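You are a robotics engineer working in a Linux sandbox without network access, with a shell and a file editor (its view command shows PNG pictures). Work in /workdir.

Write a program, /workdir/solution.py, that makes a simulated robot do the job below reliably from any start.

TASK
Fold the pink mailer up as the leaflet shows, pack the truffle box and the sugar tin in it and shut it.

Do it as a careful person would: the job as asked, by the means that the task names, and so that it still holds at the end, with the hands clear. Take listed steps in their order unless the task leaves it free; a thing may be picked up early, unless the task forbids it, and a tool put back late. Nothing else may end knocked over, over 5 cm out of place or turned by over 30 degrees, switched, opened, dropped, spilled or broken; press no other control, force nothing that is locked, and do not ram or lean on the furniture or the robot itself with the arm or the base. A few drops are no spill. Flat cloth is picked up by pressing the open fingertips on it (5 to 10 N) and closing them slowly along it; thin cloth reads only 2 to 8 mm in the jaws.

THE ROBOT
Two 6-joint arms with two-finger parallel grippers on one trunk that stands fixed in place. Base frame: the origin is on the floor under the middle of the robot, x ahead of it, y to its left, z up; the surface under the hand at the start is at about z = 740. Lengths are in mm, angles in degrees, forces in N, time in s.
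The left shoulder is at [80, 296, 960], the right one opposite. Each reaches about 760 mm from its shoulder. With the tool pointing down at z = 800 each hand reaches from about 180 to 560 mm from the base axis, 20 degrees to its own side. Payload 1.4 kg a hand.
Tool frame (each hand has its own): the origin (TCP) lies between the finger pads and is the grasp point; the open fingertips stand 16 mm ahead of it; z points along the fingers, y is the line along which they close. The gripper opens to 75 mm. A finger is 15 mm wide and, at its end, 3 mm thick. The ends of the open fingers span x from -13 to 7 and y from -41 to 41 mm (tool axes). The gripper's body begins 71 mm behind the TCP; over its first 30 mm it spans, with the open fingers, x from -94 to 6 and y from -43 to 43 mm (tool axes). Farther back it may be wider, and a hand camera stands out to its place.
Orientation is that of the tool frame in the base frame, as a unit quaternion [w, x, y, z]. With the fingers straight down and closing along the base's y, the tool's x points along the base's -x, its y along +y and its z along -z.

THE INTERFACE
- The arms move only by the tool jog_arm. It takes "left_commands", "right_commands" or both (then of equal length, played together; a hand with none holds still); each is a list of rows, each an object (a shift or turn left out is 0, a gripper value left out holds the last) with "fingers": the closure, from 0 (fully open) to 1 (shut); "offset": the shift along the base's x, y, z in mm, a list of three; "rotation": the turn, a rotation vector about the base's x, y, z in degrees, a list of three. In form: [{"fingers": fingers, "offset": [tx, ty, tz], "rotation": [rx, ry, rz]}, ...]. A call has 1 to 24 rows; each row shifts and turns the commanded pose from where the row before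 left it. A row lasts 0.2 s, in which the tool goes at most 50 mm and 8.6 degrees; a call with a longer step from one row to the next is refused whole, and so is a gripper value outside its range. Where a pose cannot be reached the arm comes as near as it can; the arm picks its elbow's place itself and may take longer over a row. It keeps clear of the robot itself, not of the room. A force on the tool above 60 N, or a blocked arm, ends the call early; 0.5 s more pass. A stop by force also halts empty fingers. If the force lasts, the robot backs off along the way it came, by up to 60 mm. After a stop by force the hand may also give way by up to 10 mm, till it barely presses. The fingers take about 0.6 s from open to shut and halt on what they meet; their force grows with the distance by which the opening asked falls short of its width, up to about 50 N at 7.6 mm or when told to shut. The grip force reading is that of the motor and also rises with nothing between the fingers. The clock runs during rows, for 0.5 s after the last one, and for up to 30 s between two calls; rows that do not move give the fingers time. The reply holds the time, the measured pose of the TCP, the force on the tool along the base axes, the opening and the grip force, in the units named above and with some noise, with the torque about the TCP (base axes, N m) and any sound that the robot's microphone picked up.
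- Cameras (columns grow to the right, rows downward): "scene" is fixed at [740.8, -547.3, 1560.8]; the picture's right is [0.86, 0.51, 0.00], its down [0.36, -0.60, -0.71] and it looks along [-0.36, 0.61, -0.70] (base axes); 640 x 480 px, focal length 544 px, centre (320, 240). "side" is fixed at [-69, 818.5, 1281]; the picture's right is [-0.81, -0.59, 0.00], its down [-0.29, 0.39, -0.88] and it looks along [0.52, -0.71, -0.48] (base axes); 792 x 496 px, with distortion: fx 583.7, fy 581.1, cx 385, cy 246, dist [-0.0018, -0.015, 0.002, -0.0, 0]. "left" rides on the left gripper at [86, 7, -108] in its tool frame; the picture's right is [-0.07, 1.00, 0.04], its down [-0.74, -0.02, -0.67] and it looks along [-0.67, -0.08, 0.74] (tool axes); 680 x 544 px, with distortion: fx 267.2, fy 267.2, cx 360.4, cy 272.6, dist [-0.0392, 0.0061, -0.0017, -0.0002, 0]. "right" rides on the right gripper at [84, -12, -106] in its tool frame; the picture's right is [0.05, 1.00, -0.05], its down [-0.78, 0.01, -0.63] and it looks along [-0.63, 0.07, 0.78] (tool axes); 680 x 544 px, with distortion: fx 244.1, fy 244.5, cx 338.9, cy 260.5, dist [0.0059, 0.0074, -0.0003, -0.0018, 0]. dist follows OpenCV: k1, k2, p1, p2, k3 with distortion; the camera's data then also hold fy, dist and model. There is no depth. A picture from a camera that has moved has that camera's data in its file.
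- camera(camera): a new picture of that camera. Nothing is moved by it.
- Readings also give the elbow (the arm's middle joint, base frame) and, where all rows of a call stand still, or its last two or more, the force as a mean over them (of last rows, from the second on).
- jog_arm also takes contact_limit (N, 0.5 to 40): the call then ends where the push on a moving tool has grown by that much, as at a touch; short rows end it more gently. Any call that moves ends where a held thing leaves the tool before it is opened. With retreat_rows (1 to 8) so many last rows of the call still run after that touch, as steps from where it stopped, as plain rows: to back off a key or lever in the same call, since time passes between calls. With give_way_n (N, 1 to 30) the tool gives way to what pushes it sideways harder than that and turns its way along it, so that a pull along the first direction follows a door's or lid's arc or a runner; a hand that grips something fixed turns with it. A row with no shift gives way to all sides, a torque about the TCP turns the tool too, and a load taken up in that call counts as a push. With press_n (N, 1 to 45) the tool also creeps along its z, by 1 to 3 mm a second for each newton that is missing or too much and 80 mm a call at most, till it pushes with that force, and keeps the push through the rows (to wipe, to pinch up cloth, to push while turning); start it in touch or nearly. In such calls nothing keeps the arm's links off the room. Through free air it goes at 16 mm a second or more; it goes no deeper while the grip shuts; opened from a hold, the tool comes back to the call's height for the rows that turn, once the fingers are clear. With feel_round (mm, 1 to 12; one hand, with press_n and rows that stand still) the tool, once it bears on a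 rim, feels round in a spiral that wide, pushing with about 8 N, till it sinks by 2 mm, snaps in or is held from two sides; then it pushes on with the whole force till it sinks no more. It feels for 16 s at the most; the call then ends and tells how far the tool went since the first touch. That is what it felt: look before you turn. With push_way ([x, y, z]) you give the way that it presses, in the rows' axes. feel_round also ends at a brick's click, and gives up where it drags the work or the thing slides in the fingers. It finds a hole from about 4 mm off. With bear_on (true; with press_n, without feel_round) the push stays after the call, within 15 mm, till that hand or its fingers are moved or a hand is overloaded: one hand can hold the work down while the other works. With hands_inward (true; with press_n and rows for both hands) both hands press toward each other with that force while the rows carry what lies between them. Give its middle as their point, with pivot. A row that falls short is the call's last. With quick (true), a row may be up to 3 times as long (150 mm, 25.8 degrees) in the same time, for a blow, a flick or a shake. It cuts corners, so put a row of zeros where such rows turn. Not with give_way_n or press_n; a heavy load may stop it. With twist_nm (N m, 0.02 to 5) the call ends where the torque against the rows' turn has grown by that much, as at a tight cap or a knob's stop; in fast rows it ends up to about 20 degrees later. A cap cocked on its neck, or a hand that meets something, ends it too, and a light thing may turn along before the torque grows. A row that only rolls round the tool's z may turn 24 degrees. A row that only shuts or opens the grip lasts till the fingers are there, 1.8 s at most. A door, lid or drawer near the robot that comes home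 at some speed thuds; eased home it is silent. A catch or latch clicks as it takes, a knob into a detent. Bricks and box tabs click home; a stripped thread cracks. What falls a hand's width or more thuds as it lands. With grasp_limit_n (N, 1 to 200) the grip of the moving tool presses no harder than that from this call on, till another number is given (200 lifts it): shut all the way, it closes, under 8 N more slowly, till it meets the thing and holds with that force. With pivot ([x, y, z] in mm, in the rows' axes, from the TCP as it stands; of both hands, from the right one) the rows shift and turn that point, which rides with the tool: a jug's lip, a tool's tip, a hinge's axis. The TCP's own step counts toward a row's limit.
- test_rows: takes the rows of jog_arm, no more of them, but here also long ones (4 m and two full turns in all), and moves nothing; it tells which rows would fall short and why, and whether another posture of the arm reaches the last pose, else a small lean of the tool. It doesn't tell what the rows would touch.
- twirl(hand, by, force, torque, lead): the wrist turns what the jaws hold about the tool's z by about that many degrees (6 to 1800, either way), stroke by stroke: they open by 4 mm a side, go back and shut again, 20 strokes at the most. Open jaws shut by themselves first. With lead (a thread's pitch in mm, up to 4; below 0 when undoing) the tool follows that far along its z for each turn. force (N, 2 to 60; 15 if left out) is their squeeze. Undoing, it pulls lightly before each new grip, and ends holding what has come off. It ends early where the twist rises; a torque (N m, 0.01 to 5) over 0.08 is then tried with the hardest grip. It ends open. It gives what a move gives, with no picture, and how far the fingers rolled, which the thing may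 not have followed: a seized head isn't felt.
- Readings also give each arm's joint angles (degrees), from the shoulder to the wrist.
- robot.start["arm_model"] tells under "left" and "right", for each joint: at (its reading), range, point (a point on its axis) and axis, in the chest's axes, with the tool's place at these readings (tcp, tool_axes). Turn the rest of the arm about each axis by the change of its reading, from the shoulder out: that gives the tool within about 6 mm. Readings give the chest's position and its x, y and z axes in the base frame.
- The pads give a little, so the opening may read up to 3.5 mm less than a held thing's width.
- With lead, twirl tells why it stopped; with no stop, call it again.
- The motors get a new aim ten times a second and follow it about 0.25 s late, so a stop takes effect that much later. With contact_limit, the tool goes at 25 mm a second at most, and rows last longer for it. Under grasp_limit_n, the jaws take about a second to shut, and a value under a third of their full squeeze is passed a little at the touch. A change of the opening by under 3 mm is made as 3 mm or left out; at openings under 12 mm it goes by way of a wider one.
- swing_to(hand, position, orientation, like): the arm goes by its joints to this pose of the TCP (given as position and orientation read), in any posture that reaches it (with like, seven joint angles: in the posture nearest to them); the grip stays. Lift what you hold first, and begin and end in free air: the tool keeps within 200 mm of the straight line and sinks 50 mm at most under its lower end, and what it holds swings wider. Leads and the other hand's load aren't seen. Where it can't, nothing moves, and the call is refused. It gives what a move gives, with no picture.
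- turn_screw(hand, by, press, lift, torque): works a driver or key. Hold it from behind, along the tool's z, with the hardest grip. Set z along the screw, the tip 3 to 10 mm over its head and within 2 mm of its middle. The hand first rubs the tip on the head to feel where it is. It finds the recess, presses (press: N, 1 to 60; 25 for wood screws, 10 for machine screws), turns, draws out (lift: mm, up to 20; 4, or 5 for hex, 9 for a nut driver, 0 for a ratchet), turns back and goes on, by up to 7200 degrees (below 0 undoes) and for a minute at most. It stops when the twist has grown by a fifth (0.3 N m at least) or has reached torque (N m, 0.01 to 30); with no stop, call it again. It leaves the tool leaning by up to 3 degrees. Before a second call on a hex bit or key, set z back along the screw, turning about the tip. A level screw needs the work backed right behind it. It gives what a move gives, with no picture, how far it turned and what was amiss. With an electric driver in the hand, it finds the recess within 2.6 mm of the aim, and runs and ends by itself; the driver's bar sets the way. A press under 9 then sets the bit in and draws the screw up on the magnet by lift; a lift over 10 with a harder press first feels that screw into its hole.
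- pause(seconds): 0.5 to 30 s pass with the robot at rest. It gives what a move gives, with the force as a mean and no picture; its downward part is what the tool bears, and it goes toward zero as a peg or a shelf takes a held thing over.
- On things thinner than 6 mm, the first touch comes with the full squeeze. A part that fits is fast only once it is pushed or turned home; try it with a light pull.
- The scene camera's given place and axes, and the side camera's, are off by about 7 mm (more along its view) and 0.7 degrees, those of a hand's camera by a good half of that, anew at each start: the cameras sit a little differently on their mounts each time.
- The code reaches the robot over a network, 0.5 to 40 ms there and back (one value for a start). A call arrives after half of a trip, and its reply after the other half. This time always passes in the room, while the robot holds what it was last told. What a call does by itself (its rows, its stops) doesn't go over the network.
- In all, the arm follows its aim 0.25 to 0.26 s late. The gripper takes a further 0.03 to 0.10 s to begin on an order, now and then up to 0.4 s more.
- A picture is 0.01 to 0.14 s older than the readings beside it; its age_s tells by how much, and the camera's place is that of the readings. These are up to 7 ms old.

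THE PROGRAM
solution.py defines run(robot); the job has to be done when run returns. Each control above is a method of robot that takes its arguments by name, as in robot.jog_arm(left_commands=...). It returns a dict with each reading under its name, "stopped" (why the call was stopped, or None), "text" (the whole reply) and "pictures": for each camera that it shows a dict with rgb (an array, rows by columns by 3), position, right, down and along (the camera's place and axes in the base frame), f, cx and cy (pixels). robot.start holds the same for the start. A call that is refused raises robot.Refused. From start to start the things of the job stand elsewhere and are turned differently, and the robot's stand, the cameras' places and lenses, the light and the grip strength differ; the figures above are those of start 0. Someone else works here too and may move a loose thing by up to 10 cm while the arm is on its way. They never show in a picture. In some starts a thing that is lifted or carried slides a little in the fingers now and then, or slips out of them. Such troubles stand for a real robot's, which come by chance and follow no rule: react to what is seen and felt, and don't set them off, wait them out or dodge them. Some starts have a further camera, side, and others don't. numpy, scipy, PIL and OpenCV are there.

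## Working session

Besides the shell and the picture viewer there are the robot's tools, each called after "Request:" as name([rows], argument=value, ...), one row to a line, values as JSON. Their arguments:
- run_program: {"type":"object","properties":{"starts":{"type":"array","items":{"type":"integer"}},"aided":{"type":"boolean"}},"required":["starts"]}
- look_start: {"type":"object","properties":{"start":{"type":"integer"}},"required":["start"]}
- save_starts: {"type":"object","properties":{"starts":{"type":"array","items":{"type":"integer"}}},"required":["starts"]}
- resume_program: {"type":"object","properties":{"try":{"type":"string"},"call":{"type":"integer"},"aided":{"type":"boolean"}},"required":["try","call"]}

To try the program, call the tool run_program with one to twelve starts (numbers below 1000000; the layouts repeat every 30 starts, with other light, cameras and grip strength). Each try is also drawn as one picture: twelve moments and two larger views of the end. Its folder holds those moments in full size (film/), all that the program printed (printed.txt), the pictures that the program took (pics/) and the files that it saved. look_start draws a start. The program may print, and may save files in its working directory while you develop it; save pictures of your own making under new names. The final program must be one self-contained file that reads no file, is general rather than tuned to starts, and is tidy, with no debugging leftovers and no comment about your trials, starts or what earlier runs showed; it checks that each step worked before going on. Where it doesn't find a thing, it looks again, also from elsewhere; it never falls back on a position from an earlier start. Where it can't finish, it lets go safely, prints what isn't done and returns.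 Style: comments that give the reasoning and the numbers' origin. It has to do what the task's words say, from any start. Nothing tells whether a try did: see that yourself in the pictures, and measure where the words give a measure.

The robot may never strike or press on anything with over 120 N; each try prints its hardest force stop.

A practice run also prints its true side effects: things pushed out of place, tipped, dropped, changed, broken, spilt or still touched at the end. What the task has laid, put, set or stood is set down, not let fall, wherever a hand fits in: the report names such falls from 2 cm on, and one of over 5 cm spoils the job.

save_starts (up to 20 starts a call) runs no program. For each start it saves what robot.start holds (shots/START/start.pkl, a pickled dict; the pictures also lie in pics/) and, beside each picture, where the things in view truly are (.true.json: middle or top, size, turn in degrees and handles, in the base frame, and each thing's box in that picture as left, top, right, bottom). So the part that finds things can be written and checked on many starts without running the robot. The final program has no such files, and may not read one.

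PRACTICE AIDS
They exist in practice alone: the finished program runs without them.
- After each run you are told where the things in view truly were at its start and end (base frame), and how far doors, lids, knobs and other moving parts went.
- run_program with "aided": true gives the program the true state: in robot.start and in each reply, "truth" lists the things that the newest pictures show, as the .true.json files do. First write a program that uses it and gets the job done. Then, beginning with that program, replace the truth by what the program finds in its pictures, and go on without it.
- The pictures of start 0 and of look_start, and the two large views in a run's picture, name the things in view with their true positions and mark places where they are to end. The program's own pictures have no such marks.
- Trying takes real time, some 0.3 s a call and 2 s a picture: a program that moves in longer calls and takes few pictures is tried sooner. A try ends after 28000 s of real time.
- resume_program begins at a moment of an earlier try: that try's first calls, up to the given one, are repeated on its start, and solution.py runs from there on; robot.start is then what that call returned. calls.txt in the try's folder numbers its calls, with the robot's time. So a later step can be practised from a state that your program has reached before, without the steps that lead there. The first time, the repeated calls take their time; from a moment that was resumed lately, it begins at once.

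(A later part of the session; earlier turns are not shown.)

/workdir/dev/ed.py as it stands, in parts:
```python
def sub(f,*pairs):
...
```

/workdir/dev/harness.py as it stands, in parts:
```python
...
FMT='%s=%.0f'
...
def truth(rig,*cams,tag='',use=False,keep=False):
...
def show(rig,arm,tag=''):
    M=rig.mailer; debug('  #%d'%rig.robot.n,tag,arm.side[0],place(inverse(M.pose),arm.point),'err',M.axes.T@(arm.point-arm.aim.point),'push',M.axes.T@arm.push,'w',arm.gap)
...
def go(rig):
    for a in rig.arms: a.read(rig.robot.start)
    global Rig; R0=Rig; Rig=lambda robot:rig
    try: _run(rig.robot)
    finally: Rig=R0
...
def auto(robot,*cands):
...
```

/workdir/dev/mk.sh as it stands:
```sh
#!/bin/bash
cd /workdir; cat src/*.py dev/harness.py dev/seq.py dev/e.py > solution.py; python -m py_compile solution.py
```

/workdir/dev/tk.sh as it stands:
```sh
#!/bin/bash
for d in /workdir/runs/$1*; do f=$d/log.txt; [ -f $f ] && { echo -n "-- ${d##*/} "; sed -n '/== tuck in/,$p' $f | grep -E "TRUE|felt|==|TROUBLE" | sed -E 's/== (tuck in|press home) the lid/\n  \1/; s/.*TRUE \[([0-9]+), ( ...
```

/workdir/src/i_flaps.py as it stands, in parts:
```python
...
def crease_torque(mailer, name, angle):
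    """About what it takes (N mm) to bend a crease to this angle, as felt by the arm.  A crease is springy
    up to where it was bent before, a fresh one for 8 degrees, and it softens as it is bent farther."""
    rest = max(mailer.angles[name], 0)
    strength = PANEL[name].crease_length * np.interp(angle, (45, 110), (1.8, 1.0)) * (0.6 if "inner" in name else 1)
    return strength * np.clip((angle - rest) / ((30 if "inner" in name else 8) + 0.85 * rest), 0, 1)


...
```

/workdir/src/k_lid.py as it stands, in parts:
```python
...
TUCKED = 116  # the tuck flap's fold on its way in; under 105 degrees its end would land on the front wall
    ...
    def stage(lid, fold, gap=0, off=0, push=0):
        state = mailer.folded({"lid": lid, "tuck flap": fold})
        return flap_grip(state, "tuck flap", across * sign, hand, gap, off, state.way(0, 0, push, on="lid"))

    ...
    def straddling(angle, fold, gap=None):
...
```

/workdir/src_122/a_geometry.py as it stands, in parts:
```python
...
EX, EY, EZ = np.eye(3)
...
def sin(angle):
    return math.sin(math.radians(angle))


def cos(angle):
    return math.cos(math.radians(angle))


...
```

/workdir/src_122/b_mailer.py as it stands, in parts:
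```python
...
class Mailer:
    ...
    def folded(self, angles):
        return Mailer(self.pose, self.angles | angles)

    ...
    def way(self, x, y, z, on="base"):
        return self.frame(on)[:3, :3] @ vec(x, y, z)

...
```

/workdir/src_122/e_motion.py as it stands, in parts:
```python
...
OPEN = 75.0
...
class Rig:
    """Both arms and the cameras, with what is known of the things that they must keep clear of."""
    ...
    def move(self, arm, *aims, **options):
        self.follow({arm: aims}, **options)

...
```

```bash
cd /workdir; for d in runs/12[1-7]_start*; do f=$d/log.txt; [ -f $f ] && grep -q "== tuck in" $f && { echo -n "${d##*/} "; sed -n '/== tuck in the lid 0/,/felt/p' $f | grep TRUE | grep -oE " l=[-0-9]+ tf=[0-9]+" | sed 's/ l=//; s/ tf=/\//' | tail -n +5 | tr '\n' ' '; echo; }; done; cat src/e_motion.py
```

```text
121_start35 -2/118 12/110 17/120 20/121 27/122 39/131 48/127 66/123 70/123 91/88 91/88 
121_start36 1/118 13/113 15/118 21/123 27/124 37/124 51/120 63/119 68/114 91/88 91/88 
121_start37 4/120 10/116 13/119 17/126 23/126 40/122 61/114 70/113 70/110 91/88 91/88 
121_start39 -2/115 14/114 16/115 22/115 29/115 40/115 56/109 67/107 69/107 92/88 92/88 
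121_start58 14/112 18/115 24/115 30/115 43/120 52/120 61/120 66/120 90/89 91/88 
122_start43 11/112 15/119 20/123 27/124 53/115 60/114 67/112 69/111 91/88 92/88 
122_start47 2/115 12/114 17/115 21/115 28/115 50/107 58/102 63/106 69/105 91/88 91/88 
122_start49 -2/117 13/110 18/115 25/118 30/119 40/119 50/119 58/118 63/118 91/88 91/88 
122_start52 2/121 12/114 15/115 25/120 30/120 40/120 50/119 60/119 64/118 91/88 91/88 
122_start55 -2/118 14/110 19/116 25/120 31/121 40/122 50/122 59/122 64/121 92/88 92/88 
122_start57 15/114 18/115 24/115 30/115 46/115 57/114 66/113 69/112 91/88 91/88 
122_start76 5/115 14/114 16/115 22/115 33/115 47/115 56/115 64/114 68/113 92/88 92/88 
124_start105 -4/120 10/113 18/118 21/125 26/124 28/129 28/132 29/137 29/137 
124_start30 5/115 15/115 17/115 26/115 32/115 42/115 52/115 60/115 65/114 92/88 92/88 
124_start32 1/118 11/114 15/121 20/124 26/124 47/118 58/117 67/116 71/116 91/88 91/88 
124_start40 5/116 10/116 14/118 23/122 28/123 38/122 47/123 57/122 61/122 91/88 91/88 
124_start41 10/109 14/116 17/121 24/125 33/124 43/124 55/122 61/121 92/88 92/88 
124_start44 8/115 10/115 17/115 22/115 33/115 47/115 57/115 65/114 70/113 92/88 92/88 
124_start61 12/112 14/117 18/122 24/124 37/123 58/114 67/114 70/113 92/88 92/88 
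124_start63 2/115 14/115 16/115 20/115 24/115 53/109 62/109 69/108 69/104 92/88 92/88 
124_start64 12/111 16/114 20/120 27/120 52/109 60/109 67/106 69/105 92/88 92/88 
124_start68 -4/125 15/124 17/124 22/129 27/129 39/129 54/126 63/126 68/125 92/88 92/88 
124_start81 10/113 14/118 19/124 26/124 45/120 54/119 63/119 68/118 91/88 91/88 
126_start32 9/115 20/112 21/115 32/115 36/115 48/110 55/109 62/107 66/106 91/88 91/88 
127_start81 3/115 14/114 17/115 30/113 41/110 52/108 56/104 58/104 58/106 86/56 87/41 
# ------------------------------------------------------------------------------------------------
# Moving.  The joints are springs, so a push is made by commanding each joint beyond its place by
# torque / stiffness, and it is felt from how far the joints stay behind their command.
# ------------------------------------------------------------------------------------------------

STIFFNESS = np.radians([80, 80, 80, 10, 10, 10])  # N m per degree, from pressing on the table
FRICTION_LAG = vec(0.16, 0.32, 0.26, 0.3, 0.24, 0.2)  # degrees by which a moving joint trails
OPEN = 75.0
JAW_STEP = 3.1  # the jaws make no smaller steps
TIP = vec(2, 0, 16)  # the middle of the fingers' ends
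PAD = vec(1, 0, 8)  # where shut jaws bear on card
PALM = vec(6, 0, -64)  # the edge of the gripper's body between the fingers


class Aim:
    """A waypoint: the tool point `at` lies at `point` and pushes with `force`; the jaws are `gap` apart."""

    def __init__(self, point, axes, gap, at=TIP, force=(0, 0, 0)):
        self.point, self.axes, self.gap = vec(*point), axes, gap
        self.at, self.force = vec(*at), vec(*force)
        self.pose = pose_of(axes, self.point - axes @ self.at)
        self.shapes = {}

    def but(self, shift=0, **changes):
        given = dict(point=self.point + shift, axes=self.axes, gap=self.gap, at=self.at, force=self.force)
        return Aim(**given | changes)

    def slack(self, shift=0):
        return self.but(shift, force=(0, 0, 0))

    def carried(self, change):
        turn = change[:3, :3]
        return self.but(point=place(change, self.point), axes=turn @ self.axes, force=turn @ self.force)

    def toward(self, other, share):
        def mix(first, second):
            return first + (second - first) * share

        gap = mix(self.gap, other.gap)
        return Aim(mix(place(self.pose, other.at), other.point),
                   rot(rotvec_of(other.axes @ self.axes.T) * share) @ self.axes,
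                   gap if abs(gap - other.gap) > JAW_STEP else other.gap, other.at, mix(self.force, other.force))


def tool_axes(camera_heading, lean=(0, 0)):
    """Fingers down, the camera toward a heading, then the wrist leant by so many degrees along x and y."""
    return rot((-lean[1], lean[0], 0)) @ rot_z(camera_heading) @ np.diag([1.0, -1, -1])


def balls(*stations):
    """A row of touching balls through stations (x, y, z, radius)."""
    return np.vstack([steps(vec(*a), vec(*b), max(4, 0.4 * (a[3] + b[3]))) for a, b in zip(stations, stations[1:])])


# The robot's shape as balls, from the given sizes and from pictures.  A finger is a three-cornered
# plate: its edge on the camera's side runs along z, the other at 45 degrees.
FINGER_BALLS = np.vstack([balls((5.7, 1.3, 14.7, 1.3), (-4, 11, -48, 11)),
                          balls((-1.5, 1.3, 14.7, 1.3), (-30, 6, -22, 6), (-52, 9, -43, 10), (-82, 12, -58, 15))])
HAND_BALLS = np.vstack([*(balls((-82, y, -68, 13), (-6, y, -68, 13)) for y in (-30, 0, 30)),
                        balls((-44, 0, -166, 29), (-44, 0, -100, 29)), balls((-10, 0, -120, 9), (75, 0, -120, 9)),
                        [(90, 0, -116, 24)]])
LINK_BALLS = [balls((0, 0, 130, 33), (0, 0, 264, 38)), balls((0, 0, 0, 48), (60, 0, 60, 48), (110, 0, 60, 30), (245, 0, 60, 30)),
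              vec((0, 0, 0, 36), (74, 0, 50, 32), (74, 0, 70, 32))]
FINGERS = 2 * len(FINGER_BALLS)
GRIPPER = FINGERS + len(HAND_BALLS)
RADII = np.vstack([FINGER_BALLS, FINGER_BALLS, HAND_BALLS, *LINK_BALLS])[:, 3]


def arm_balls(side, q, gap):
    """The balls' centres: first the fingers, then the rest of the hand, then the links."""
    *links, _, tool = link_poses(side, q)
    finger = FINGER_BALLS + vec(0, gap / 2, 0, 0)
    parts = [(tool, np.vstack([finger, finger * vec(1, -1, 1, 1), HAND_BALLS])), *zip(links, LINK_BALLS)]
    return np.vstack([place(pose, part[:, :3]) for pose, part in parts])


class Arm:
    """One arm: what it was told, what it reads, and where it truly is."""

    def __init__(self, side, reply):
        self.side, self.sign = side, SIDES[side]
        self.calibration = Calibration(side)
        self.correction = np.eye(4)
        self.way_out, self.load, self.taken_at = [], None, None
        self.lag, self.trim = np.zeros(6), np.zeros(6)
        self.read(reply)
        self.told_gap = self.gap
        self.start_afresh()

    def read(self, reply):
        w, x, y, z = reply[f"{self.side}_orientation"]
        self.reading = pose_of(Rotation.from_quat([x, y, z, w]).as_matrix(), reply[f"{self.side}_position"])
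        self.joints = solve_joints(self.side, self.reading)[0]
        self.gap = reply[f"{self.side}_width"]

    def start_afresh(self):
        self.told, self.wanted, self.lag = self.reading, self.joints, np.zeros(6)
        self.aim_here()

    def aim_here(self):
        pose = self.correction @ self.calibration.true_pose(self.wanted)
        self.aim = Aim(place(pose, TIP), pose[:3, :3], self.told_gap)

    @property
    def pose(self):
        return self.correction @ self.calibration.true_pose(self.joints, self.aim.force, self.aim.at)

    @property
    def point(self):
        return place(self.pose, self.aim.at)

    @property
    def push(self):
        """The force that the tool exerts, good to a newton or two."""
        behind = (solve_joints(self.side, self.told)[0] - self.lag - self.trim - self.joints) / FRICTION_LAG
        slopes = levers(self.side, self.joints, self.aim.at)[0] / (STIFFNESS * FRICTION_LAG)[:, None]
        return np.linalg.lstsq(slopes, behind, rcond=None)[0]

    @property
    def lack(self):
        """The force with which the joints' springs pull the tool toward its aim, beyond the one that was planned."""
        slopes = levers(self.side, self.joints, self.aim.at)[0]
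        return np.linalg.solve(1000 * np.radians(slopes.T / STIFFNESS @ slopes), self.aim.point - self.point)

    def joints_for(self, aim):
        """What the joints should read at an aim, what to add for its force, and the room to the limits."""
        q, room = solve_joints(self.side, inverse(self.correction) @ aim.pose)
        wanted = self.calibration.reading(np.maximum(q, JOINT_LOW), aim.force, aim.at)
        spring = levers(self.side, q, aim.at)[0] @ aim.force / STIFFNESS
        return wanted, spring, min(room, (wanted + spring - JOINT_LOW).min(), (JOINT_HIGH - wanted - spring).min())

    def shape_at(self, aim):
        """The arm's balls where they are and where they are commanded to be, and its room to its own limits.
        The robot keeps itself clear by the commanded posture, keeps its hands 160 mm ahead of its middle,
        and takes an arm for blocked whose joint stays some 20 degrees behind."""
        if self.side not in aim.shapes:
            wanted, spring, joint_room = self.joints_for(aim)
            q = solve_joints(self.side, inverse(self.correction) @ aim.pose)[0]
            told = arm_balls(self.side, wanted + spring, aim.gap)
            room = min(2 * joint_room, 4 * (17 - np.abs(spring).max()),
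                       (told[:, 0] - RADII)[np.r_[:GRIPPER, -3:0]].min() - 160)
            aim.shapes[self.side] = (place(self.correction, arm_balls(self.side, q, aim.gap)), told,
                                     room if joint_room > -1 else joint_room - 50)
        return aim.shapes[self.side]

    def row_to(self, aim):
        wanted, spring, _ = self.joints_for(aim)
        self.lag = np.clip(self.lag + 2 * (wanted - self.wanted), -FRICTION_LAG, FRICTION_LAG)
        change = change_between(self.told, tool_pose(self.side, wanted + spring + self.lag + self.trim))
        change /= max(1, norm(change[:3]) / 49, norm(change[3:]) / 8.5)
        self.told = pose_of(rot(change[3:]) @ self.told[:3, :3], self.told[:3, 3] + change[:3])
        self.aim, self.wanted = aim, wanted
        gap = 0 if self.load else aim.gap
        if abs(gap - self.told_gap) > JAW_STEP or gap == 0:
            self.told_gap = gap
        return {"offset": change[:3].tolist(), "rotation": change[3:].tolist(),
                "fingers": float(np.clip(1 - self.told_gap / OPEN, 0, 1))}


class Rig:
    """Both arms and the cameras, with what is known of the things that they must keep clear of."""

    def __init__(self, robot):
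        self.robot = robot
        self.left, self.right = self.arms = [Arm(side, robot.start) for side in SIDES]
        self.fixed_cameras = [name for name in ("scene", "side") if name in robot.start["pictures"]]
        self.fixed_poses = {}
        self.mailer, self.surroundings = None, None
        self.goods, self.packed, self.dropped = {}, {}, {}  # on the table, in the mailer, and yet to be found again
        self.clicks, self.latched, self.attempt = 0, [], 0

    @property
    def table(self):
        return self.mailer.middle[2] - HALF_CARD

    def other(self, arm):
        return self.left if arm is self.right else self.right

    def take(self, reply):
        for arm in self.arms:
            arm.read(reply)
        self.clicks += reply["text"].count("click")

    def follow(self, paths, speed=30, rest=0, **options):
        """Runs arms through their lists of aims side by side, at `speed` millimetres a row."""
        rows = [{arm: arm.aim for arm in paths}]
        for i in range(max(len(path) for path in paths.values())):
            legs = {arm: (rows[-1][arm], path[min(i, len(path) - 1)]) for arm, path in paths.items()}
            # A newton of push is some 4 mm of command.
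            count = math.ceil(max(max(norm(end.point - place(start.pose, end.at)) / speed, 0.5,
                                      norm(end.force - start.force) * 4 / max(speed, 10),
                                      norm(rotvec_of(end.axes @ start.axes.T)) / min(7.5, speed))
                                  for start, end in legs.values()) - 1e-6)
            rows += [{arm: start.toward(end, (k + 1) / count) for arm, (start, end) in legs.items()} for k in range(count)]
        rows = rows[1:] + rows[-1:] * rest
        for first in range(0, len(rows), 24):
            reply = self.robot.jog_arm(**options, **{
                f"{arm.side}_commands": [arm.row_to(row[arm]) for row in rows[first:first + 24]] for arm in paths})
            self.take(reply)
            stopped = reply["stopped"] or ("out of reach" if "short" in reply["text"] else "")
            if stopped:
                debug(stopped, reply["left_contact_force"], reply["right_contact_force"])
                holding = {arm: [arm.aim] for arm in self.arms if arm.aim.force.any()}
                for arm in self.arms:
                    arm.start_afresh()
                if "left the tool" not in stopped or any(arm.load for arm in self.arms):
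                    raise Trouble(f"a move ended early: {stopped}")
                # Card that gives way between the jaws also counts as a thing lost.
                done = first + int(re.search(r"row (\d+)", stopped)[1]) - 1
                return self.follow(holding | {arm: [row[arm] for row in rows[done:]] for arm in paths}, speed, **options)

    def move(self, arm, *aims, **options):
        self.follow({arm: aims}, **options)

    def room(self, arm, aim, beside=None, mailer=None, touching=()):
        """An arm's least spare room (about millimetres) at an aim, with the other arm at the aim `beside`.
        The fingers may touch the table, card that lies on it and the panels and goods named."""
        mailer = mailer or self.mailer
        centres, told, own_room = arm.shape_at(aim)
        if own_room < -50:
            return own_room
        spare = [own_room, (centres[:, 2] - RADII)[FINGERS:].min() - self.table - 8,
                 (mailer.distance(centres[FINGERS:]) - RADII[FINGERS:]).min() - 3,
                 (mailer.distance(centres[:FINGERS], [*mailer.lying(), *touching]) - RADII[:FINGERS]).min() * 2]
        if self.surroundings:
            spare.append((self.surroundings.room(centres) - RADII).min() - 5)
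        spare += [(cdist(centres, good.corners).min(1) - RADII).min() for name, good in self.goods.items() if name not in touching]
        if beside:
            others = self.other(arm).shape_at(beside)
            true, told = (cdist(*pair) - RADII - RADII[:, None] for pair in zip((centres, told), others))
            spare += [true.min() - 3, told[GRIPPER:].min() - 22, told[:, GRIPPER:].min() - 22]
        return min(spare)

    def travel(self, arm, goal):
        """Takes one arm through free air, joint by joint, by way of a detour if the straight way is blocked."""
        other, start = self.other(arm), arm.aim.slack()
        arm.correction = np.eye(4)

        def between(first, last):
            ends = [solve_joints(arm.side, inverse(arm.correction) @ aim.pose)[0] for aim in (first, last)]
            poses = [arm.correction @ tool_pose(arm.side, q) for q in steps(*ends, 2.5)[1:-1]]
            return [Aim(place(pose, TIP), pose[:3, :3], last.gap) for pose in poses] + [last]

        def spare(aim):
            least = min(self.room(arm, aim, other.aim), place(aim.pose, TIP)[2] - self.table)
            if not arm.load:
                return least
            load = place(aim.pose, arm.load.corners)
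            return min(least, self.mailer.distance(load).min(), self.surroundings.room(load).min(), load[:, 2].min() - self.table)

        def room_along(path, at_first, at_last, worst=-np.inf):
            # Near its ends a path can have no more room than they have.
            least = np.inf
            for k in sorted(range(len(path) - 1), key=lambda k: abs(k - len(path) / 2)):
                least = min(least, spare(path[k]) - min(30, at_first - 2 + 2 * k, at_last + 2 * (len(path) - k - 3)))
                if least < worst:
                    break
            return least

        def exits(aim):
            ways = [-aim.axes[:, 2], *itertools.product((-1, 0, 1), (-1, 0, 1), (0.4, 1.5))]
            ends = [end for end in (aim.but(90 * unit(way)) for way in ways) if arm.joints_for(end)[2] > 0]
            ends.sort(key=lambda end: -room_along([*between(aim, end), end], spare(aim), np.inf))
            return [[], *([end] for end in ends[:4]), *([end, end.but(80 * EZ)] for end in ends[:1])]

        def routes():
            yield start, goal
            ways = itertools.product(exits(start), ([], [self.parked(arm)]), exits(goal))
            yield from sorted(([start, *out, *middle, *back[::-1], goal] for out, middle, back in ways), key=len)

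        at_start, at_goal, best = spare(start), spare(goal), (-np.inf, None)
        for route in routes():
            if all(arm.joints_for(aim)[2] > -1 for aim in route[1:]):
                path = [aim for leg in zip(route, route[1:]) for aim in between(*leg)]
                best = max(best, (room_along(path, at_start, at_goal, best[0]), path), key=lambda entry: entry[0])
                if best[0] >= 0:
                    break
        if best[0] < 0: explain_travel(self, arm, best, at_start, at_goal)
        if best[1] is None or min(map(spare, best[1])) < min(0, at_start, at_goal) - 4:
            raise Trouble(f"no free way for the {arm.side} arm")
        # Every second point is a row, and the last rows slow down.
        *path, before, goal = start, *best[1]
        self.move(arm, *path[1::2], *(before.toward(goal, share) for share in (0, 0.7, 1)), speed=48)
        # What is left of the miss in free air is the error in the robot's own weight compensation.
        arm.trim = arm.trim + 0.3 * (arm.wanted - arm.joints)

    def bring(self, goals):
        """Takes the arms to their goals in turn.  The second first makes way if it has to."""
        (first, goal), *_ = goals.items()
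        if self.room(first, goal, self.other(first).aim) < min(15, self.room(first, goal)):
            self.park(self.other(first))
        for arm, goal in goals.items():
            self.travel(arm, goal)

    def parked(self, arm):
        return Aim((330, -340 * arm.sign, self.table + 200), tool_axes(180), arm.aim.gap)

    def park(self, *arms):
        for arm in arms:
            if norm(place(arm.aim.pose, TIP) - self.parked(arm).point) > 20:
                self.travel(arm, self.parked(arm))

    def fixed_view(self, name):
        """A fixed camera's picture, with its calibrated pose once that is known, and the arms masked."""
        view = View(self.robot.camera(camera=name)["pictures"][name])
        if name in self.fixed_poses:
            view.pose, view.anchor, view.doubt = self.fixed_poses[name], self.mailer.middle, vec(1, 1, 1, 0.3, 0.3, 0.2)
        for arm in self.arms:
            view.hide(arm.shape_at(arm.aim)[0], RADII)
        return view

    def all_views(self):
        return [*map(self.fixed_view, self.fixed_cameras), *map(self.view, self.arms)]

    def view(self, arm):
        """A hand's picture, with the calibrated pose of its camera and the other arm masked."""
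        view = View(self.robot.camera(camera=arm.side)["pictures"][arm.side])
        arm.correction = np.eye(4)
        view.side, view.joints, view.gap = arm.side, arm.joints, arm.gap
        view.mount = inverse(arm.reading) @ view.pose
        view.pose = arm.pose @ arm.calibration.mount(view.mount)
        view.anchor, view.doubt = arm.pose[:3, 3], vec(1.5, 1.5, 1.5, 0.35, 0.35, 0.35)
        view.hide(self.other(arm).shape_at(self.other(arm).aim)[0][GRIPPER:], RADII[GRIPPER:])
        return view
```

```bash
cd /workdir; grep -E "^5[6-8][0-9] " runs/127_start81/texts.txt | cut -c1-220 | grep -v -i "picture" | head -30; sed -n '/== tuck in/,$p' runs/126_start32/log.txt | grep -v TRUE | cut -c1-150;  for r in 122_start47 124_start63 124_start64 124_start30; do echo $r; sed -n '/== tuck in/,/felt/p' runs/$r/log.txt | sed -E 's/ (fw|bw|lfe|lbe|low|lwt|liw|rfe|rbe|row|rwt|riw)=[-0-9]+//g' | tail -n +14 | cut -c1-150; done
```

```text
560 left joints allow a turn about the tool's z of: [50.0, -190.0]
561 left joints allow a turn about the tool's z of: [50.0, -190.0]
561 right joints allow a turn about the tool's z of: [40.0, -60.0]
562 taken
563 left joints allow a turn about the tool's z of: [50.0, -190.0]
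563 right joints allow a turn about the tool's z of: [180.0, -60.0]
564 taken
565 left joints allow a turn about the tool's z of: [50.0, -190.0]
565 right joints allow a turn about the tool's z of: [180.0, -60.0]
566 taken
567 left joints allow a turn about the tool's z of: [50.0, -190.0]
567 right joints allow a turn about the tool's z of: [180.0, -60.0]
568 taken
569 left joints allow a turn about the tool's z of: [50.0, -190.0]
569 right joints allow a turn about the tool's z of: [180.0, -60.0]
570 taken
571 left joints allow a turn about the tool's z of: [50.0, -190.0]
571 right joints allow a turn about the tool's z of: [180.0, -60.0]
572 taken
573 left joints allow a turn about the tool's z of: [50.0, -190.0]
573 right joints allow a turn about the tool's z of: [180.0, -60.0]
574 taken
575 left joints allow a turn about the tool's z of: [50.0, -190.0]
575 right joints allow a turn about the tool's z of: [180.0, -60.0]
576 taken
577 left joints allow a turn about the tool's z of: [50.0, -190.0]
577 right joints allow a turn about the tool's z of: [180.0, -60.0]
578 taken
579 left joints allow a turn about the tool's z of: [50.0, -190.0]
580 left joints allow a turn about the tool's z of: [110.0, -130.0]
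== tuck in the lid 0
#531 look rl [416.5 2. ] -90.3
 #532 near l [-88.9 -38.2 76.8] err [-0.9 -0.2 -0.4] push [-0. -0.4 -0.2] w 21.6
 #533 hold l [-87.7 -38.9 69.2] err [-0.7 -1.1 -0.8] push [0.1 -0. -3.2] w 21.6
 #534 hold l [-86.2 -39.1 71. ] err [0.8 -1.3 1. ] push [0. 0.1 -18.4] w 21.6
 #535 r [8.2 34.8 205.5] err [-1.8 0.7 0.2] push [0.5 -0.2 0.3] w 52.9
 #537 r [8.2 26.5 187.3] err [-1.8 -0.9 0.3] push [1. -0.4 -1.1] w 57.0
 #539 r [9.9 32.7 172.2] err [-0.1 3.6 4.7] push [0.3 0.6 -3.8] w 53.2
 #541 r [9.5 32.1 169.8] err [-0.5 3. 2.3] push [0.6 0. -3.8] w 53.2
 #543 r [9.4 6.4 159.6] err [-0.6 -6.6 -1.6] push [1. 0. -3.4] w 48.3
 #545 r [11.2 -13.9 147.2] err [1.2 -12.1 -5.2] push [1.2 -0. -3. ] w 48.3
 #547 r [10.6 -14.4 143.7] err [0.6 0.5 2.4] push [0.5 0.6 -4. ] w 48.3
 #549 r [11.4 -27.2 128.1] err [1.4 -1.2 0. ] push [0.7 1. -3.7] w 46.4
 #551 r [10.3 -32.6 121.3] err [0.3 -1.8 0.4] push [0.2 1.7 -4. ] w 46.2
 #555 r [13. -27.2 105.6] err [3. 10.8 -0.8] push [0.4 0.1 -2.1] w 47.5
 #557 r [12.5 -37.7 92.2] err [2.5 5.2 1.2] push [0.1 0. -1.8] w 47.5
 #559 r [11.1 -42.1 77.9] err [1.1 3.3 2.8] push [-0.9 0.9 -3.1] w 47.8
 #561 r [10.2 -42.9 69.6] err [0.2 2.8 2.6] push [-1.4 1.6 -3.9] w 47.8
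 #563 r [10.9 -20.5 66.3] err [0.9 -4.5 -1.1] push [0. 0.3 -4.2] w 69.9
 #566 r [10.8 -18.6 68.4] err [0.8 -2.6 1. ] push [0.2 -0.9 -14.2] w 69.9
#573 look lr [419.2 3.8] -91.0 l=93(+1) tf=94(+6)
felt 0.91 92.5
122_start47
 #530 r [24.7 31.2 167.9] err [-0.3 2.7 0.6] push [-0.6 0.7 -2.7] w 53.3
 #531 TRUE [411, 3, 748] -89 l=-9 tf=115 llw=97 rlw=94
 #532 r [24. 9.8 160.2] err [-1. -2.8 -0.8] push [-0.1 0.1 -2.2] w 48.1
 #533 TRUE [411, 3, 748] -89 l=2 tf=115 llw=97 rlw=94
 #534 r [24. -8.1 150. ] err [-1. -6.1 -2.2] push [0.2 -0.3 -2.5] w 48.1
 #535 TRUE [411, 3, 748] -89 l=12 tf=114 llw=97 rlw=94
 #536 r [23.8 -14.1 144.5] err [-1.2 0.9 3.4] push [-0.1 0.1 -3.4] w 47.3
 #537 TRUE [411, 3, 748] -89 l=17 tf=115 llw=97 rlw=94
 #538 r [23.5 -20.3 137.7] err [-1.5 5.9 9.7] push [-1.5 0.8 -7.1] w 47.8
 #539 TRUE [411, 3, 748] -89 l=21 tf=115 llw=97 rlw=94
 #540 r [23. -27.6 129. ] err [-2. 3.2 8.1] push [-1.9 1. -8.5] w 48.4
 #541 TRUE [411, 3, 748] -89 l=28 tf=115 llw=97 rlw=94
stopped in row 2 (right hand): the held thing left the tool; the commanded pose is now the measured one [-0.3, -0.1, 0.2] [-1.1, 0.0, 1.2]
 #546 r [22.2 -34.8 103.9] err [-2.8 3.2 -2.6] push [-1.2 1.3 -6.4] w 47.8
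 #547 TRUE [423, 6, 748] -88 l=50 tf=107 llw=97 rlw=94
 #548 r [22.9 -41. 90.6] err [-2.1 1.9 -0.4] push [-1.1 1.9 -6. ] w 47.6
 #549 TRUE [425, 4, 748] -88 l=58 tf=102 llw=97 rlw=94
 #550 r [25.3 -38. 77.3] err [0.3 7.4 2.3] push [-0.8 1.2 -4.3] w 47.3
 #551 TRUE [428, 3, 748] -88 l=63 tf=106 llw=97 rlw=94
 #552 r [24.3 -41.4 67.8] err [-0.7 4.2 0.9] push [-0.7 0.5 -3.5] w 47.1
 #553 TRUE [428, 3, 748] -88 l=69 tf=105 llw=97 rlw=94
 #554 r [24.3 -18.2 65.2] err [-0.7 -2.2 -2.2] push [-1.7 2. -6.3] w 69.4
 #555 TRUE [415, 2, 748] -91 l=91 tf=88 llw=97 rlw=94
 #558 r [22.9 -17. 65.9] err [-2.1 -1. -1.4] push [-0.8 1.1 -15.6] w 69.7
 #559 TRUE [416, 3, 748] -91 l=91 tf=88 llw=97 rlw=94
#565 look lr [416.8 3.1] -91.3 l=93(+1) tf=90(+2)
felt 0.86 92.5
124_start63
 #532 r [8.3 15.7 164. ] err [-1.7 1.5 2.2] push [0.5 0.1 -3.9] w 48.1
 #533 TRUE [429, 0, 743] -89 l=2 tf=115 llw=96 rlw=96
 #534 r [10.4 -7.8 150.3] err [0.4 -6.8 -2.6] push [0.6 -0.8 -3.4] w 48.4
 #535 TRUE [429, 0, 743] -89 l=14 tf=115 llw=96 rlw=96
 #536 r [9.4 -13. 146.3] err [-0.6 1.5 4.7] push [0.1 -0.3 -4.8] w 46.3
 #537 TRUE [429, 0, 743] -89 l=16 tf=115 llw=96 rlw=96
 #538 r [9.3 -17.7 142. ] err [-0.7 8.3 13.7] push [-1.6 0.1 -8. ] w 46.3
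 #539 TRUE [429, 0, 743] -89 l=20 tf=115 llw=96 rlw=96
 #540 r [8.6 -22.8 136.2] err [-1.4 8. 15.3] push [-3.5 1.2 -11.9] w 46.0
 #541 TRUE [429, 0, 743] -89 l=24 tf=115 llw=96 rlw=96
 #544 r [6.5 -36.7 101.8] err [-3.5 1.3 -4.7] push [0.6 0. -4. ] w 46.3
 #545 TRUE [439, 5, 743] -89 l=53 tf=109 llw=96 rlw=96
 #546 r [11.5 -41.8 86.1] err [1.5 1.1 -4.9] push [1.5 -0.6 -1.5] w 46.3
 #547 TRUE [440, -3, 743] -89 l=62 tf=109 llw=96 rlw=96
 #548 r [14.3 -43.9 71.2] err [4.3 1.4 -3.9] push [1.4 -0.7 0.3] w 46.0
 #549 TRUE [440, -5, 743] -90 l=69 tf=108 llw=96 rlw=96
 #550 r [10.9 -40. 69.2] err [0.9 5.6 2.3] push [1.4 -1.3 1. ] w 48.9
 #551 TRUE [446, -2, 743] -90 l=69 tf=104 llw=96 rlw=95
 #552 r [10.6 -18.1 67. ] err [0.6 -2.1 -0.4] push [-1.2 1.3 -5.2] w 69.7
 #553 TRUE [432, -3, 743] -91 l=92 tf=88 llw=96 rlw=95
 #556 r [10.6 -16.5 68.8] err [0.6 -0.5 1.5] push [-1.5 1.3 -16.4] w 69.9
 #557 TRUE [432, -3, 743] -91 l=92 tf=88 llw=96 rlw=95
#563 look lr [431.5 -3.4] -91.3 l=93(+1) tf=90(+2)
felt 0.92 92.5
124_start64
 #584 r [24.7 15.2 160.4] err [-0.3 2. -0.9] push [0.5 -0.6 -0.3] w 48.2
 #585 TRUE [426, -2, 734] -92 tf=117 llw=95 rlw=95
 #586 r [24.9 -7. 152.7] err [-0.1 -5.3 0.2] push [0.4 -1.1 -1.2] w 48.2
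 #587 TRUE [426, -2, 734] -92 l=12 tf=111 llw=95 rlw=95
 #588 r [24.5 -11. 145.9] err [-0.5 3.9 4.6] push [-0.2 -0.8 -2.8] w 47.5
 #589 TRUE [426, -2, 734] -92 l=16 tf=114 llw=95 rlw=95
 #590 r [23.7 -15.6 135.8] err [-1.3 10.5 7.7] push [-0.8 -1. -4.6] w 47.5
 #591 TRUE [426, -2, 734] -92 l=20 tf=120 llw=95 rlw=95
 #592 r [23.1 -23.2 127.1] err [-1.9 7.6 6.2] push [-0.9 -1.3 -4.9] w 47.9
 #593 TRUE [426, -2, 734] -92 l=27 tf=120 llw=95 rlw=95
 #597 r [24.2 -45.1 102.1] err [-0.8 -7.1 -4.3] push [0.3 -0.7 -3. ] w 47.9
 #598 TRUE [426, -1, 734] -92 l=52 tf=109 llw=95 rlw=95
 #599 r [26. -49.4 86.9] err [1. -6.5 -4.1] push [0.6 0.2 -2.7] w 47.5
 #600 TRUE [426, -3, 734] -92 l=60 tf=109 llw=95 rlw=95
 #601 r [29.5 -49.2 73.1] err [4.5 -3.9 -2. ] push [-1.4 3.1 -5. ] w 47.5
 #602 TRUE [429, -5, 734] -92 l=67 tf=106 llw=95 rlw=95
 #603 r [27.3 -45. 68.6] err [2.3 0.7 1.6] push [-2.3 4.2 -6.1] w 47.5
 #604 TRUE [435, -3, 734] -92 l=69 tf=105 llw=95 rlw=95
 #605 r [35.6 -29.7 65.2] err [10.6 -13.7 -2.2] push [-2.7 3.5 -8.3] w 70.2
 #606 TRUE [416, -11, 734] -94 l=92 tf=88 llw=95 rlw=95
 #609 r [32.3 -31.1 65.8] err [7.3 -15.1 -1.6] push [-2.1 3.2 -18.2] w 70.2
 #610 TRUE [417, -10, 734] -94 l=92 tf=88 llw=95 rlw=95
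#616 look lr [416.6 -10.2] -94.3 l=93(+1) tf=84(+0)
felt 0.89 92.5
124_start30
 #531 r [39.8 31.8 168.6] err [-0.2 3.4 1.4] push [-0.3 0.6 -3.3] w 53.1
 #532 TRUE [425, 3, 742] -91 l=-9 tf=115 llw=96 rlw=95
 #533 r [39.2 7. 158.8] err [-0.8 -5.6 -2.1] push [0.3 0.3 -2.4] w 48.3
 #534 TRUE [425, 3, 742] -91 l=5 tf=115 llw=96 rlw=95
 #535 r [39.4 -10.6 147.2] err [-0.6 -8.5 -5. ] push [0.8 0.1 -2.2] w 48.2
 #536 TRUE [425, 3, 742] -91 l=15 tf=115 llw=96 rlw=95
 #537 r [40.1 -13.9 143.7] err [0.1 1.2 2.7] push [0.7 0.3 -3. ] w 48.2
 #538 TRUE [425, 3, 742] -91 l=17 tf=115 llw=96 rlw=95
 #539 r [39.8 -25.3 132.5] err [-0.2 0.9 4.4] push [0. 1. -4.6] w 45.8
 #540 TRUE [425, 3, 742] -91 l=26 tf=115 llw=96 rlw=95
 #541 r [40.3 -30.6 125.5] err [0.3 0.2 4.7] push [-1.1 1.8 -6.6] w 45.0
 #542 TRUE [425, 3, 742] -91 l=32 tf=115 llw=96 rlw=95
 #546 r [39. -35. 108.2] err [-1. 3. 1.8] push [-0.7 1.6 -5.5] w 48.3
 #547 TRUE [431, 4, 742] -90 l=42 tf=115 llw=96 rlw=95
 #548 r [39.9 -37.1 91.5] err [-0.1 5.8 0.5] push [0.1 0.6 -3.6] w 48.2
 #549 TRUE [434, 4, 742] -90 l=52 tf=115 llw=96 rlw=95
 #550 r [39.6 -40.9 76.3] err [-0.4 4.4 1.2] push [0.7 0. -2.3] w 48.2
 #551 TRUE [434, 3, 742] -90 l=60 tf=115 llw=96 rlw=95
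 #552 r [40.1 -42. 68.9] err [0.1 3.6 1.9] push [-0.3 0.6 -3.1] w 48.2
 #553 TRUE [433, 3, 742] -90 l=65 tf=114 llw=96 rlw=95
stopped in row 4 (right hand): the held thing left the tool; the commanded pose is now the measured one [-0.3, 0.3, -0.5] [-0.5, 0.3, 0.0]
 #555 r [47.8 -27.3 64.6] err [7.8 -11.3 -2.8] push [-2.1 2.8 -8. ] w 69.8
 #556 TRUE [414, -4, 742] -95 l=92 tf=88 llw=96 rlw=95
 #559 r [46.1 -27.9 65.9] err [6.1 -11.8 -1.5] push [-1.6 1.4 -17.6] w 69.9
 #560 TRUE [414, -4, 742] -95 l=92 tf=88 llw=96 rlw=95
#566 look lr [414. -2.7] -95.2 l=92(+1) tf=90(+2)
felt 0.91 92.5
```

```bash
cd /workdir/dev; cat > p.py <<'EOF'
from ed import sub
sub('k_', '''PRESS_RADIUS = 75  #''', '''PRESS_RADIUS = 62  #''',
'''slant=6, gap=70)''', '''slant=6, gap=OPEN)''',
('''    def straddling(angle, fold, gap=None):''','''        force = state.way(0, 0, on_flap'''),
'''    def straddling(angle, fold, off_lid=10):
        state, slant = mailer.folded({"lid": angle, tuck.name: fold}), max(angle + fold / 2 - 101, 0)
        gap = min((45 * sin(fold) + 2 + off_lid) / cos(angle - slant), OPEN)
        on_flap, lever = np.interp(fold, (loose, TUCKED), (0, 3.4)), lid.length + 45 * cos(fold) - gap * sin(angle - slant)
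        on_lid = (crease_torque(mailer, "lid", angle) - on_flap * (45 + lid.length * cos(fold))) / lever * (angle > first)
''',
'''straddling(angle, TUCKED, 2 * 45 * cos(TUCKED / 2))''','''straddling(angle, TUCKED, 0)''',
'''[press(68, 26, 47, 4), press(70, 10, 47, 4), ''','''[press(68, 14, 56, 5), press(70, 6, 60, 5), ''',
'''stages = [stage(angle, force=4) for''','''stages = [stage(angle, force=5) for''',
'''-(14 + 3 * rig.attempt) * EZ''','''-(17 + 3 * rig.attempt) * EZ''')
EOF
cat ed.py; python p.py; sed -n '/^def closing_strokes/,/^def lid_plan/p' ../src/k_lid.py; cat ../runs/127_start81/cks.txt ../runs/126_start32/cks.txt
cat > e.py <<'EOF'
def main(robot):
    global UNTIL,FMT; UNTIL='til'
    go(auto(robot,'124:pst','124:pst1','122:pst','126:ftf','127:ftf'))
EOF
./mk.sh; tail -3 ../runs/127_start81/calls.txt; head -3 ../runs/127_start81/calls.txt
```

```text
def sub(f,*pairs):
    import glob
    f=glob.glob('/workdir/src/%s*'%f)[0] if '/' not in f else f; s=open(f).read()
    for a,b in zip(pairs[::2],pairs[1::2]):
        if isinstance(a,tuple):
            i=s.index(a[0]); j=s.index(a[1],i) if a[1] else len(s); s=s[:i]+b+s[j:]
        else:
            assert s.count(a)==1,(s.count(a),a); s=s.replace(a,b)
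    open(f,'w').write(s)
def closing_strokes(mailer, sign, across, lean):
    """The jaws straddle the corner between lid and tuck flap.  First the front fingertip folds the flap.  Then both
    swing the lid over until the flap is 15 mm inside.  Last the front one comes out, while the rear one pushes on."""
    hand, lid, tuck = tool_axes(90 - 90 * sign, (lean * sign, 0)), PANEL["lid"], PANEL["tuck flap"]
    first, loose = mailer.angles["lid"], min(mailer.angles[tuck.name], 100)

    def straddling(angle, fold, off_lid=10):
        state, slant = mailer.folded({"lid": angle, tuck.name: fold}), max(angle + fold / 2 - 101, 0)
        gap = min((45 * sin(fold) + 2 + off_lid) / cos(angle - slant), OPEN)
        on_flap, lever = np.interp(fold, (loose, TUCKED), (0, 3.4)), lid.length + 45 * cos(fold) - gap * sin(angle - slant)
        on_lid = (crease_torque(mailer, "lid", angle) - on_flap * (45 + lid.length * cos(fold))) / lever * (angle > first)
        force = state.way(0, 0, on_flap, on=tuck.name) + state.way(0, 0, on_lid, on="lid")
        return Aim(state.point(*tuck.spot(45, across * sign), on=tuck.name), mailer.axes @ rot_x(slant) @ hand,
                   gap, (6, -hand[1, 1] * gap / 2, 16), force), state

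    def swinging(angles):
        return [straddling(angle, TUCKED, 0) for angle in angles]

    press, upright = partial(lid_press, mailer, sign, across, lean), min(first, 48)
    held = np.clip(first / 0.58, 36, 62)
    return ([(straddling(first, loose)[0].slack(25 * EZ), mailer), straddling(first, loose),
             *(straddling(upright, fold) for fold in np.interp(range(1, 7), (0, 4), (loose, TUCKED))),
             *swinging(steps(upright, held, 5)[1:])],
            swinging(steps(held, 67, 5)[1:]),
            [press(68, 14, 56, 5), press(70, 6, 60, 5), *pressing_stroke(mailer.folded({"lid": 72}), sign, across, lean)[2:]])


def lid_plan(rig, arm, stroke, stages_of=list):
frlw 510 877
fllw 532 923
ftf 552 967
til 600 1043
frlw 483 853
fllw 505 897
ftf 526 942
til 574 1017
598 1043.3 s camera
599 1043.4 s camera
600 1049.0 s camera
1 0.1 s camera
2 0.1 s camera
3 0.2 s camera
```

Request:
resume_program(try="127_start81", call=552, aided=true)

```text
start 81: the program ran to its end; ended at 1049 s after 48 calls; force stops 0; side effects: none; picture: runs/128_start81/film.png
truly, at the start (base frame, mm): pink mailer middle [381.0, 38.0, 746.0], turned -86.0 degrees; truffle box middle [544.0, 301.0, 755.0], turned 23.0 degrees; pink mailer inside top [385.0, 38.0, 748.0], turned -86.0 degrees; sugar tin middle [346.0, -356.0, 754.0], turned 160.0 degrees; pink mailer left front ear middle [281.0, 147.0, 747.0], turned to 0.0 degrees (shut 90.0, open 0.0); pink mailer left outer wall middle [371.0, 164.0, 747.0], turned to 0.1 degrees (shut 90.0, open 0.0); pink mailer left wall top middle [369.0, 201.0, 747.0], turned to -0.0 degrees (shut 90.0, open 0.0); pink mailer front wall middle [289.0, 31.0, 747.0], turned to 0.0 degrees (shut 90.0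, open 0.0); pink mailer left inner wall middle [366.0, 237.0, 747.0], turned to -0.0 degrees (shut 90.0, open 0.0); pink mailer left back ear middle [463.0, 161.0, 747.0], turned to -0.0 degrees (shut 90.0, open 0.0); pink mailer right front ear middle [299.0, -85.0, 747.0], turned to -0.0 degrees (shut 90.0, open 0.0); pink mailer back wall middle [474.0, 45.0, 747.0], turned to 0.0 degrees (shut 90.0, open 0.0); pink mailer right inner wall middle [396.0, -162.0, 746.0], turned to 0.0 degrees (shut 90.0, open 0.0); pink mailer right wall top middle [394.0, -126.0, 746.0], turned to 0.0 degrees (shut 90.0, open 0.0); pink mailer right outer wall middle [391.0, -89.0, 746.0], turned to -0.0 degrees (shut 90.0, open 0.0); copper post middle [292.0, 380.0, 776.0], turned -50.0 degrees
truly, at the end (base frame, mm): pink mailer middle [422.0, 7.0, 746.0], turned -91.0 degrees; truffle box middle [456.0, 14.0, 758.0], turned -90.0 degrees; pink mailer inside top [426.0, 7.0, 748.0], turned -91.0 degrees; sugar tin middle [404.0, -7.0, 757.0], turned 171.0 degrees; pink mailer tuck flap middle [358.0, 8.0, 866.0], turned to 57.0 degrees (shut 90.0, open 0.0); pink mailer left lid wing middle [420.0, 85.0, 826.0], turned to 99.2 degrees (shut 90.0, open 0.0); pink mailer right lid wing middle [417.0, -71.0, 826.0], turned to 100.5 degrees (shut 90.0, open 0.0); pink mailer left wall top middle [424.0, 97.0, 813.0], turned to 93.8 degrees (shut 90.0, open 0.0); pink mailer lid middle [433.0, 6.0, 846.0], turned to 54.8 degrees (shut 90.0, open 0.0); pink mailer right wall top middle [421.0, -84.0, 813.0], turned to 93.3 degrees (shut 90.0, open 0.0); pink mailer left outer wall middle [424.0, 100.0, 780.0], turned to 89.6 degrees (shut 90.0, open 0.0); pink mailer left inner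 wall middle [424.0, 93.0, 780.0], turned to 85.6 degrees (shut 90.0, open 0.0); pink mailer front wall middle [364.0, 7.0, 780.0], turned to 90.7 degrees (shut 90.0, open 0.0); pink mailer right outer wall middle [421.0, -87.0, 780.0], turned to 89.6 degrees (shut 90.0, open 0.0); pink mailer left back ear middle [456.0, 96.0, 778.0], turned to 89.5 degrees (shut 90.0, open 0.0); pink mailer back wall middle [481.0, 6.0, 780.0], turned to 91.0 degrees (shut 90.0, open 0.0)
truly, parts that move: pink mailer left front ear turns from 90 (shut) to 0 (open) degrees: 0 at the start, 0 to 89.5 on the way, 89.5 at the end; pink mailer left outer wall turns from 90 (shut) to 0 (open) degrees: 0.1 at the start, 0.1 to 89.7 on the way, 89.6 at the end; pink mailer left wall top turns from 90 (shut) to 0 (open) degrees: -0 at the start, -0 to 94.8 on the way, 93.8 at the end; pink mailer front wall turns from 90 (shut) to 0 (open) degrees: 0 at the start, 0 to 91.2 on the way, 90.7 at the end; pink mailer left inner wall turns from 90 (shut) to 0 (open) degrees: -0 at the start, -0 to 85.6 on the way, 85.6 at the end; pink mailer left back ear turns from 90 (shut) to 0 (open) degrees: -0 at the start, -0 to 89.5 on the way, 89.5 at the end; pink mailer right front ear turns from 90 (shut) to 0 (open) degrees: -0 at the start, -0 to 89.5 on the way, 89.5 at the end; pink mailer back wall turns from 90 (shut) to 0 (open) degrees: 0 at the start, 0 to 91.2 on the way, 91 at the end
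not done: tuck in the lid l=57 tf=54
```

```bash
cd /workdir; cat > dev/tl.sh <<'EOF'
#!/bin/bash
for d in /workdir/runs/$1*; do [ -f $d/log.txt ] || continue; echo ${d##*/}; sed -n '/== tuck in/,$p' $d/log.txt | sed -E 's/ (fw|bw|lfe|lbe|low|lwt|liw|rfe|rbe|row|rwt|riw)=[-0-9]+//g; s/ #[0-9]+ TRUE/|/; s/, 7[0-9][0-9]\]/]/' | tr '\n' '~' | sed 's/~|/ |/g' | tr '~' '\n' | cut -c1-170; done
EOF
chmod +x dev/tl.sh; dev/tl.sh 128
```

```text
128_start81
== tuck in the lid 0
#557 look rl [411.2 -0.8] -90.0
 #558 near l [-88. -38.1 77.4] err [0. -0.1 0.2] push [-0. -0. -0.1] w 21.4
 #559 hold l [-88.4 -38.5 69.2] err [-0.3 -0.6 -0.8] push [0. -0.1 -2.9] w 21.4
 #560 hold l [-87.3 -37.8 70.8] err [0.7 0.1 0.8] push [0.5 0.2 -18.5] w 21.4
 #561 r [24.9 39. 206.9] err [-0.1 2.7 0.9] push [-1.1 0.5 -1.7] w 52.9 | [411, 0] -90 l=-9 tf=66 llw=99 rlw=101
 #563 r [23.9 26.7 187. ] err [-1.1 -2.5 -0.6] push [-0.2 -0. -1.8] w 55.9 | [411, 0] -90 l=-7 tf=92 llw=99 rlw=101
 #565 r [24.9 32.2 169.4] err [-0.1 1.7 1.5] push [-0.2 1. -3.8] w 53.1 | [411, 1] -90 l=-8 tf=115 llw=99 rlw=101
 #567 r [24.9 31.9 169.3] err [-0.1 1.3 1.4] push [0.1 0.6 -3.8] w 53.1 | [411, 1] -90 l=-8 tf=115 llw=99 rlw=101
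 #569 r [23.2 16. 164.8] err [-1.8 1.9 3.1] push [-0. -0.1 -3.7] w 42.1 | [411, 1] -90 l=1 tf=115 llw=99 rlw=101
 #571 r [25.6 -9.6 150.3] err [0.6 -8.5 -2.5] push [0.2 -1.2 -4.2] w 42.3 | [411, 1] -91 l=17 tf=114 llw=99 rlw=101
 #573 r [25.6 -16.4 143.1] err [0.6 -1.8 1.5] push [-0.1 -0.8 -4.8] w 45.8 | [411, 1] -91 l=20 tf=115 llw=99 rlw=101
 #575 r [25. -31.1 128.4] err [-0. -5.2 0.2] push [-0. -0.1 -5. ] w 49.5 | [414, 2] -89 l=34 tf=109 llw=99 rlw=101
 #577 r [24.9 -32.7 121.1] err [-0.1 -1.9 0.2] push [0. 0.1 -5.1] w 49.5 | [414, 2] -89 l=38 tf=114 llw=99 rlw=101
 #581 r [27.7 -31.1 103.2] err [2.7 6.9 -3.2] push [-0.1 -0.7 -4.7] w 55.9 | [432, 0] -89 l=53 tf=103 llw=99 rlw=101
 #583 r [27.1 -38.1 89. ] err [2.1 4.8 -2. ] push [0.2 -0.7 -3.2] w 55.9 | [432, 0] -89 l=60 tf=99 llw=99 rlw=101
 #585 r [27.6 -42.9 72.9] err [2.6 2.4 -2.1] push [0.4 -0.7 -1.7] w 55.9 | [432, 0] -89 l=69 tf=93 llw=99 rlw=100
 #587 r [28.1 -44.9 65.3] err [3.1 0.7 -1.7] push [-0.3 -0. -2. ] w 55.7 | [432, 0] -89 l=73 tf=90 llw=99 rlw=100
 #589 r [21.9 -3.4 71.8] err [-3.1 -0.4 4.2] push [-0.7 0.7 -6.8] w 74.8 | [425, 5] -90 l=86 tf=56 llw=99 rlw=100
 #592 r [23.1 -2.6 71.9] err [-1.9 0.4 4.3] push [-0.5 -0.5 -18.5] w 75.0 | [425, 5] -90 l=87 tf=41 llw=99 rlw=100
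#599 look lr [422.2 5.1] -91.1 l=57(+2) tf=54(-3)
felt 0.04 74.5 | [422, 7] -91 l=55 tf=57 llw=99 rlw=100
```

```bash
cd /workdir/dev; cat > e.py <<'EOF'
def let_go(rig, holder):
    way_out, holder.way_out = holder.way_out, []
    for a in way_out:
        rig.move(holder, a, speed=20); show(rig,holder); show(rig,rig.right); truth(rig,'scene','left','right')
_park=Rig.park
def park(s,*a):
    _park(s,*a); show(s,s.right); truth(s,'right')
Rig.park=park
def main(robot):
    global UNTIL,FMT; UNTIL='til'
    go(auto(robot,'124:pst','124:pst1','122:pst','126:ftf','127:ftf'))
EOF
./mk.sh
```

```text
(no output)
```

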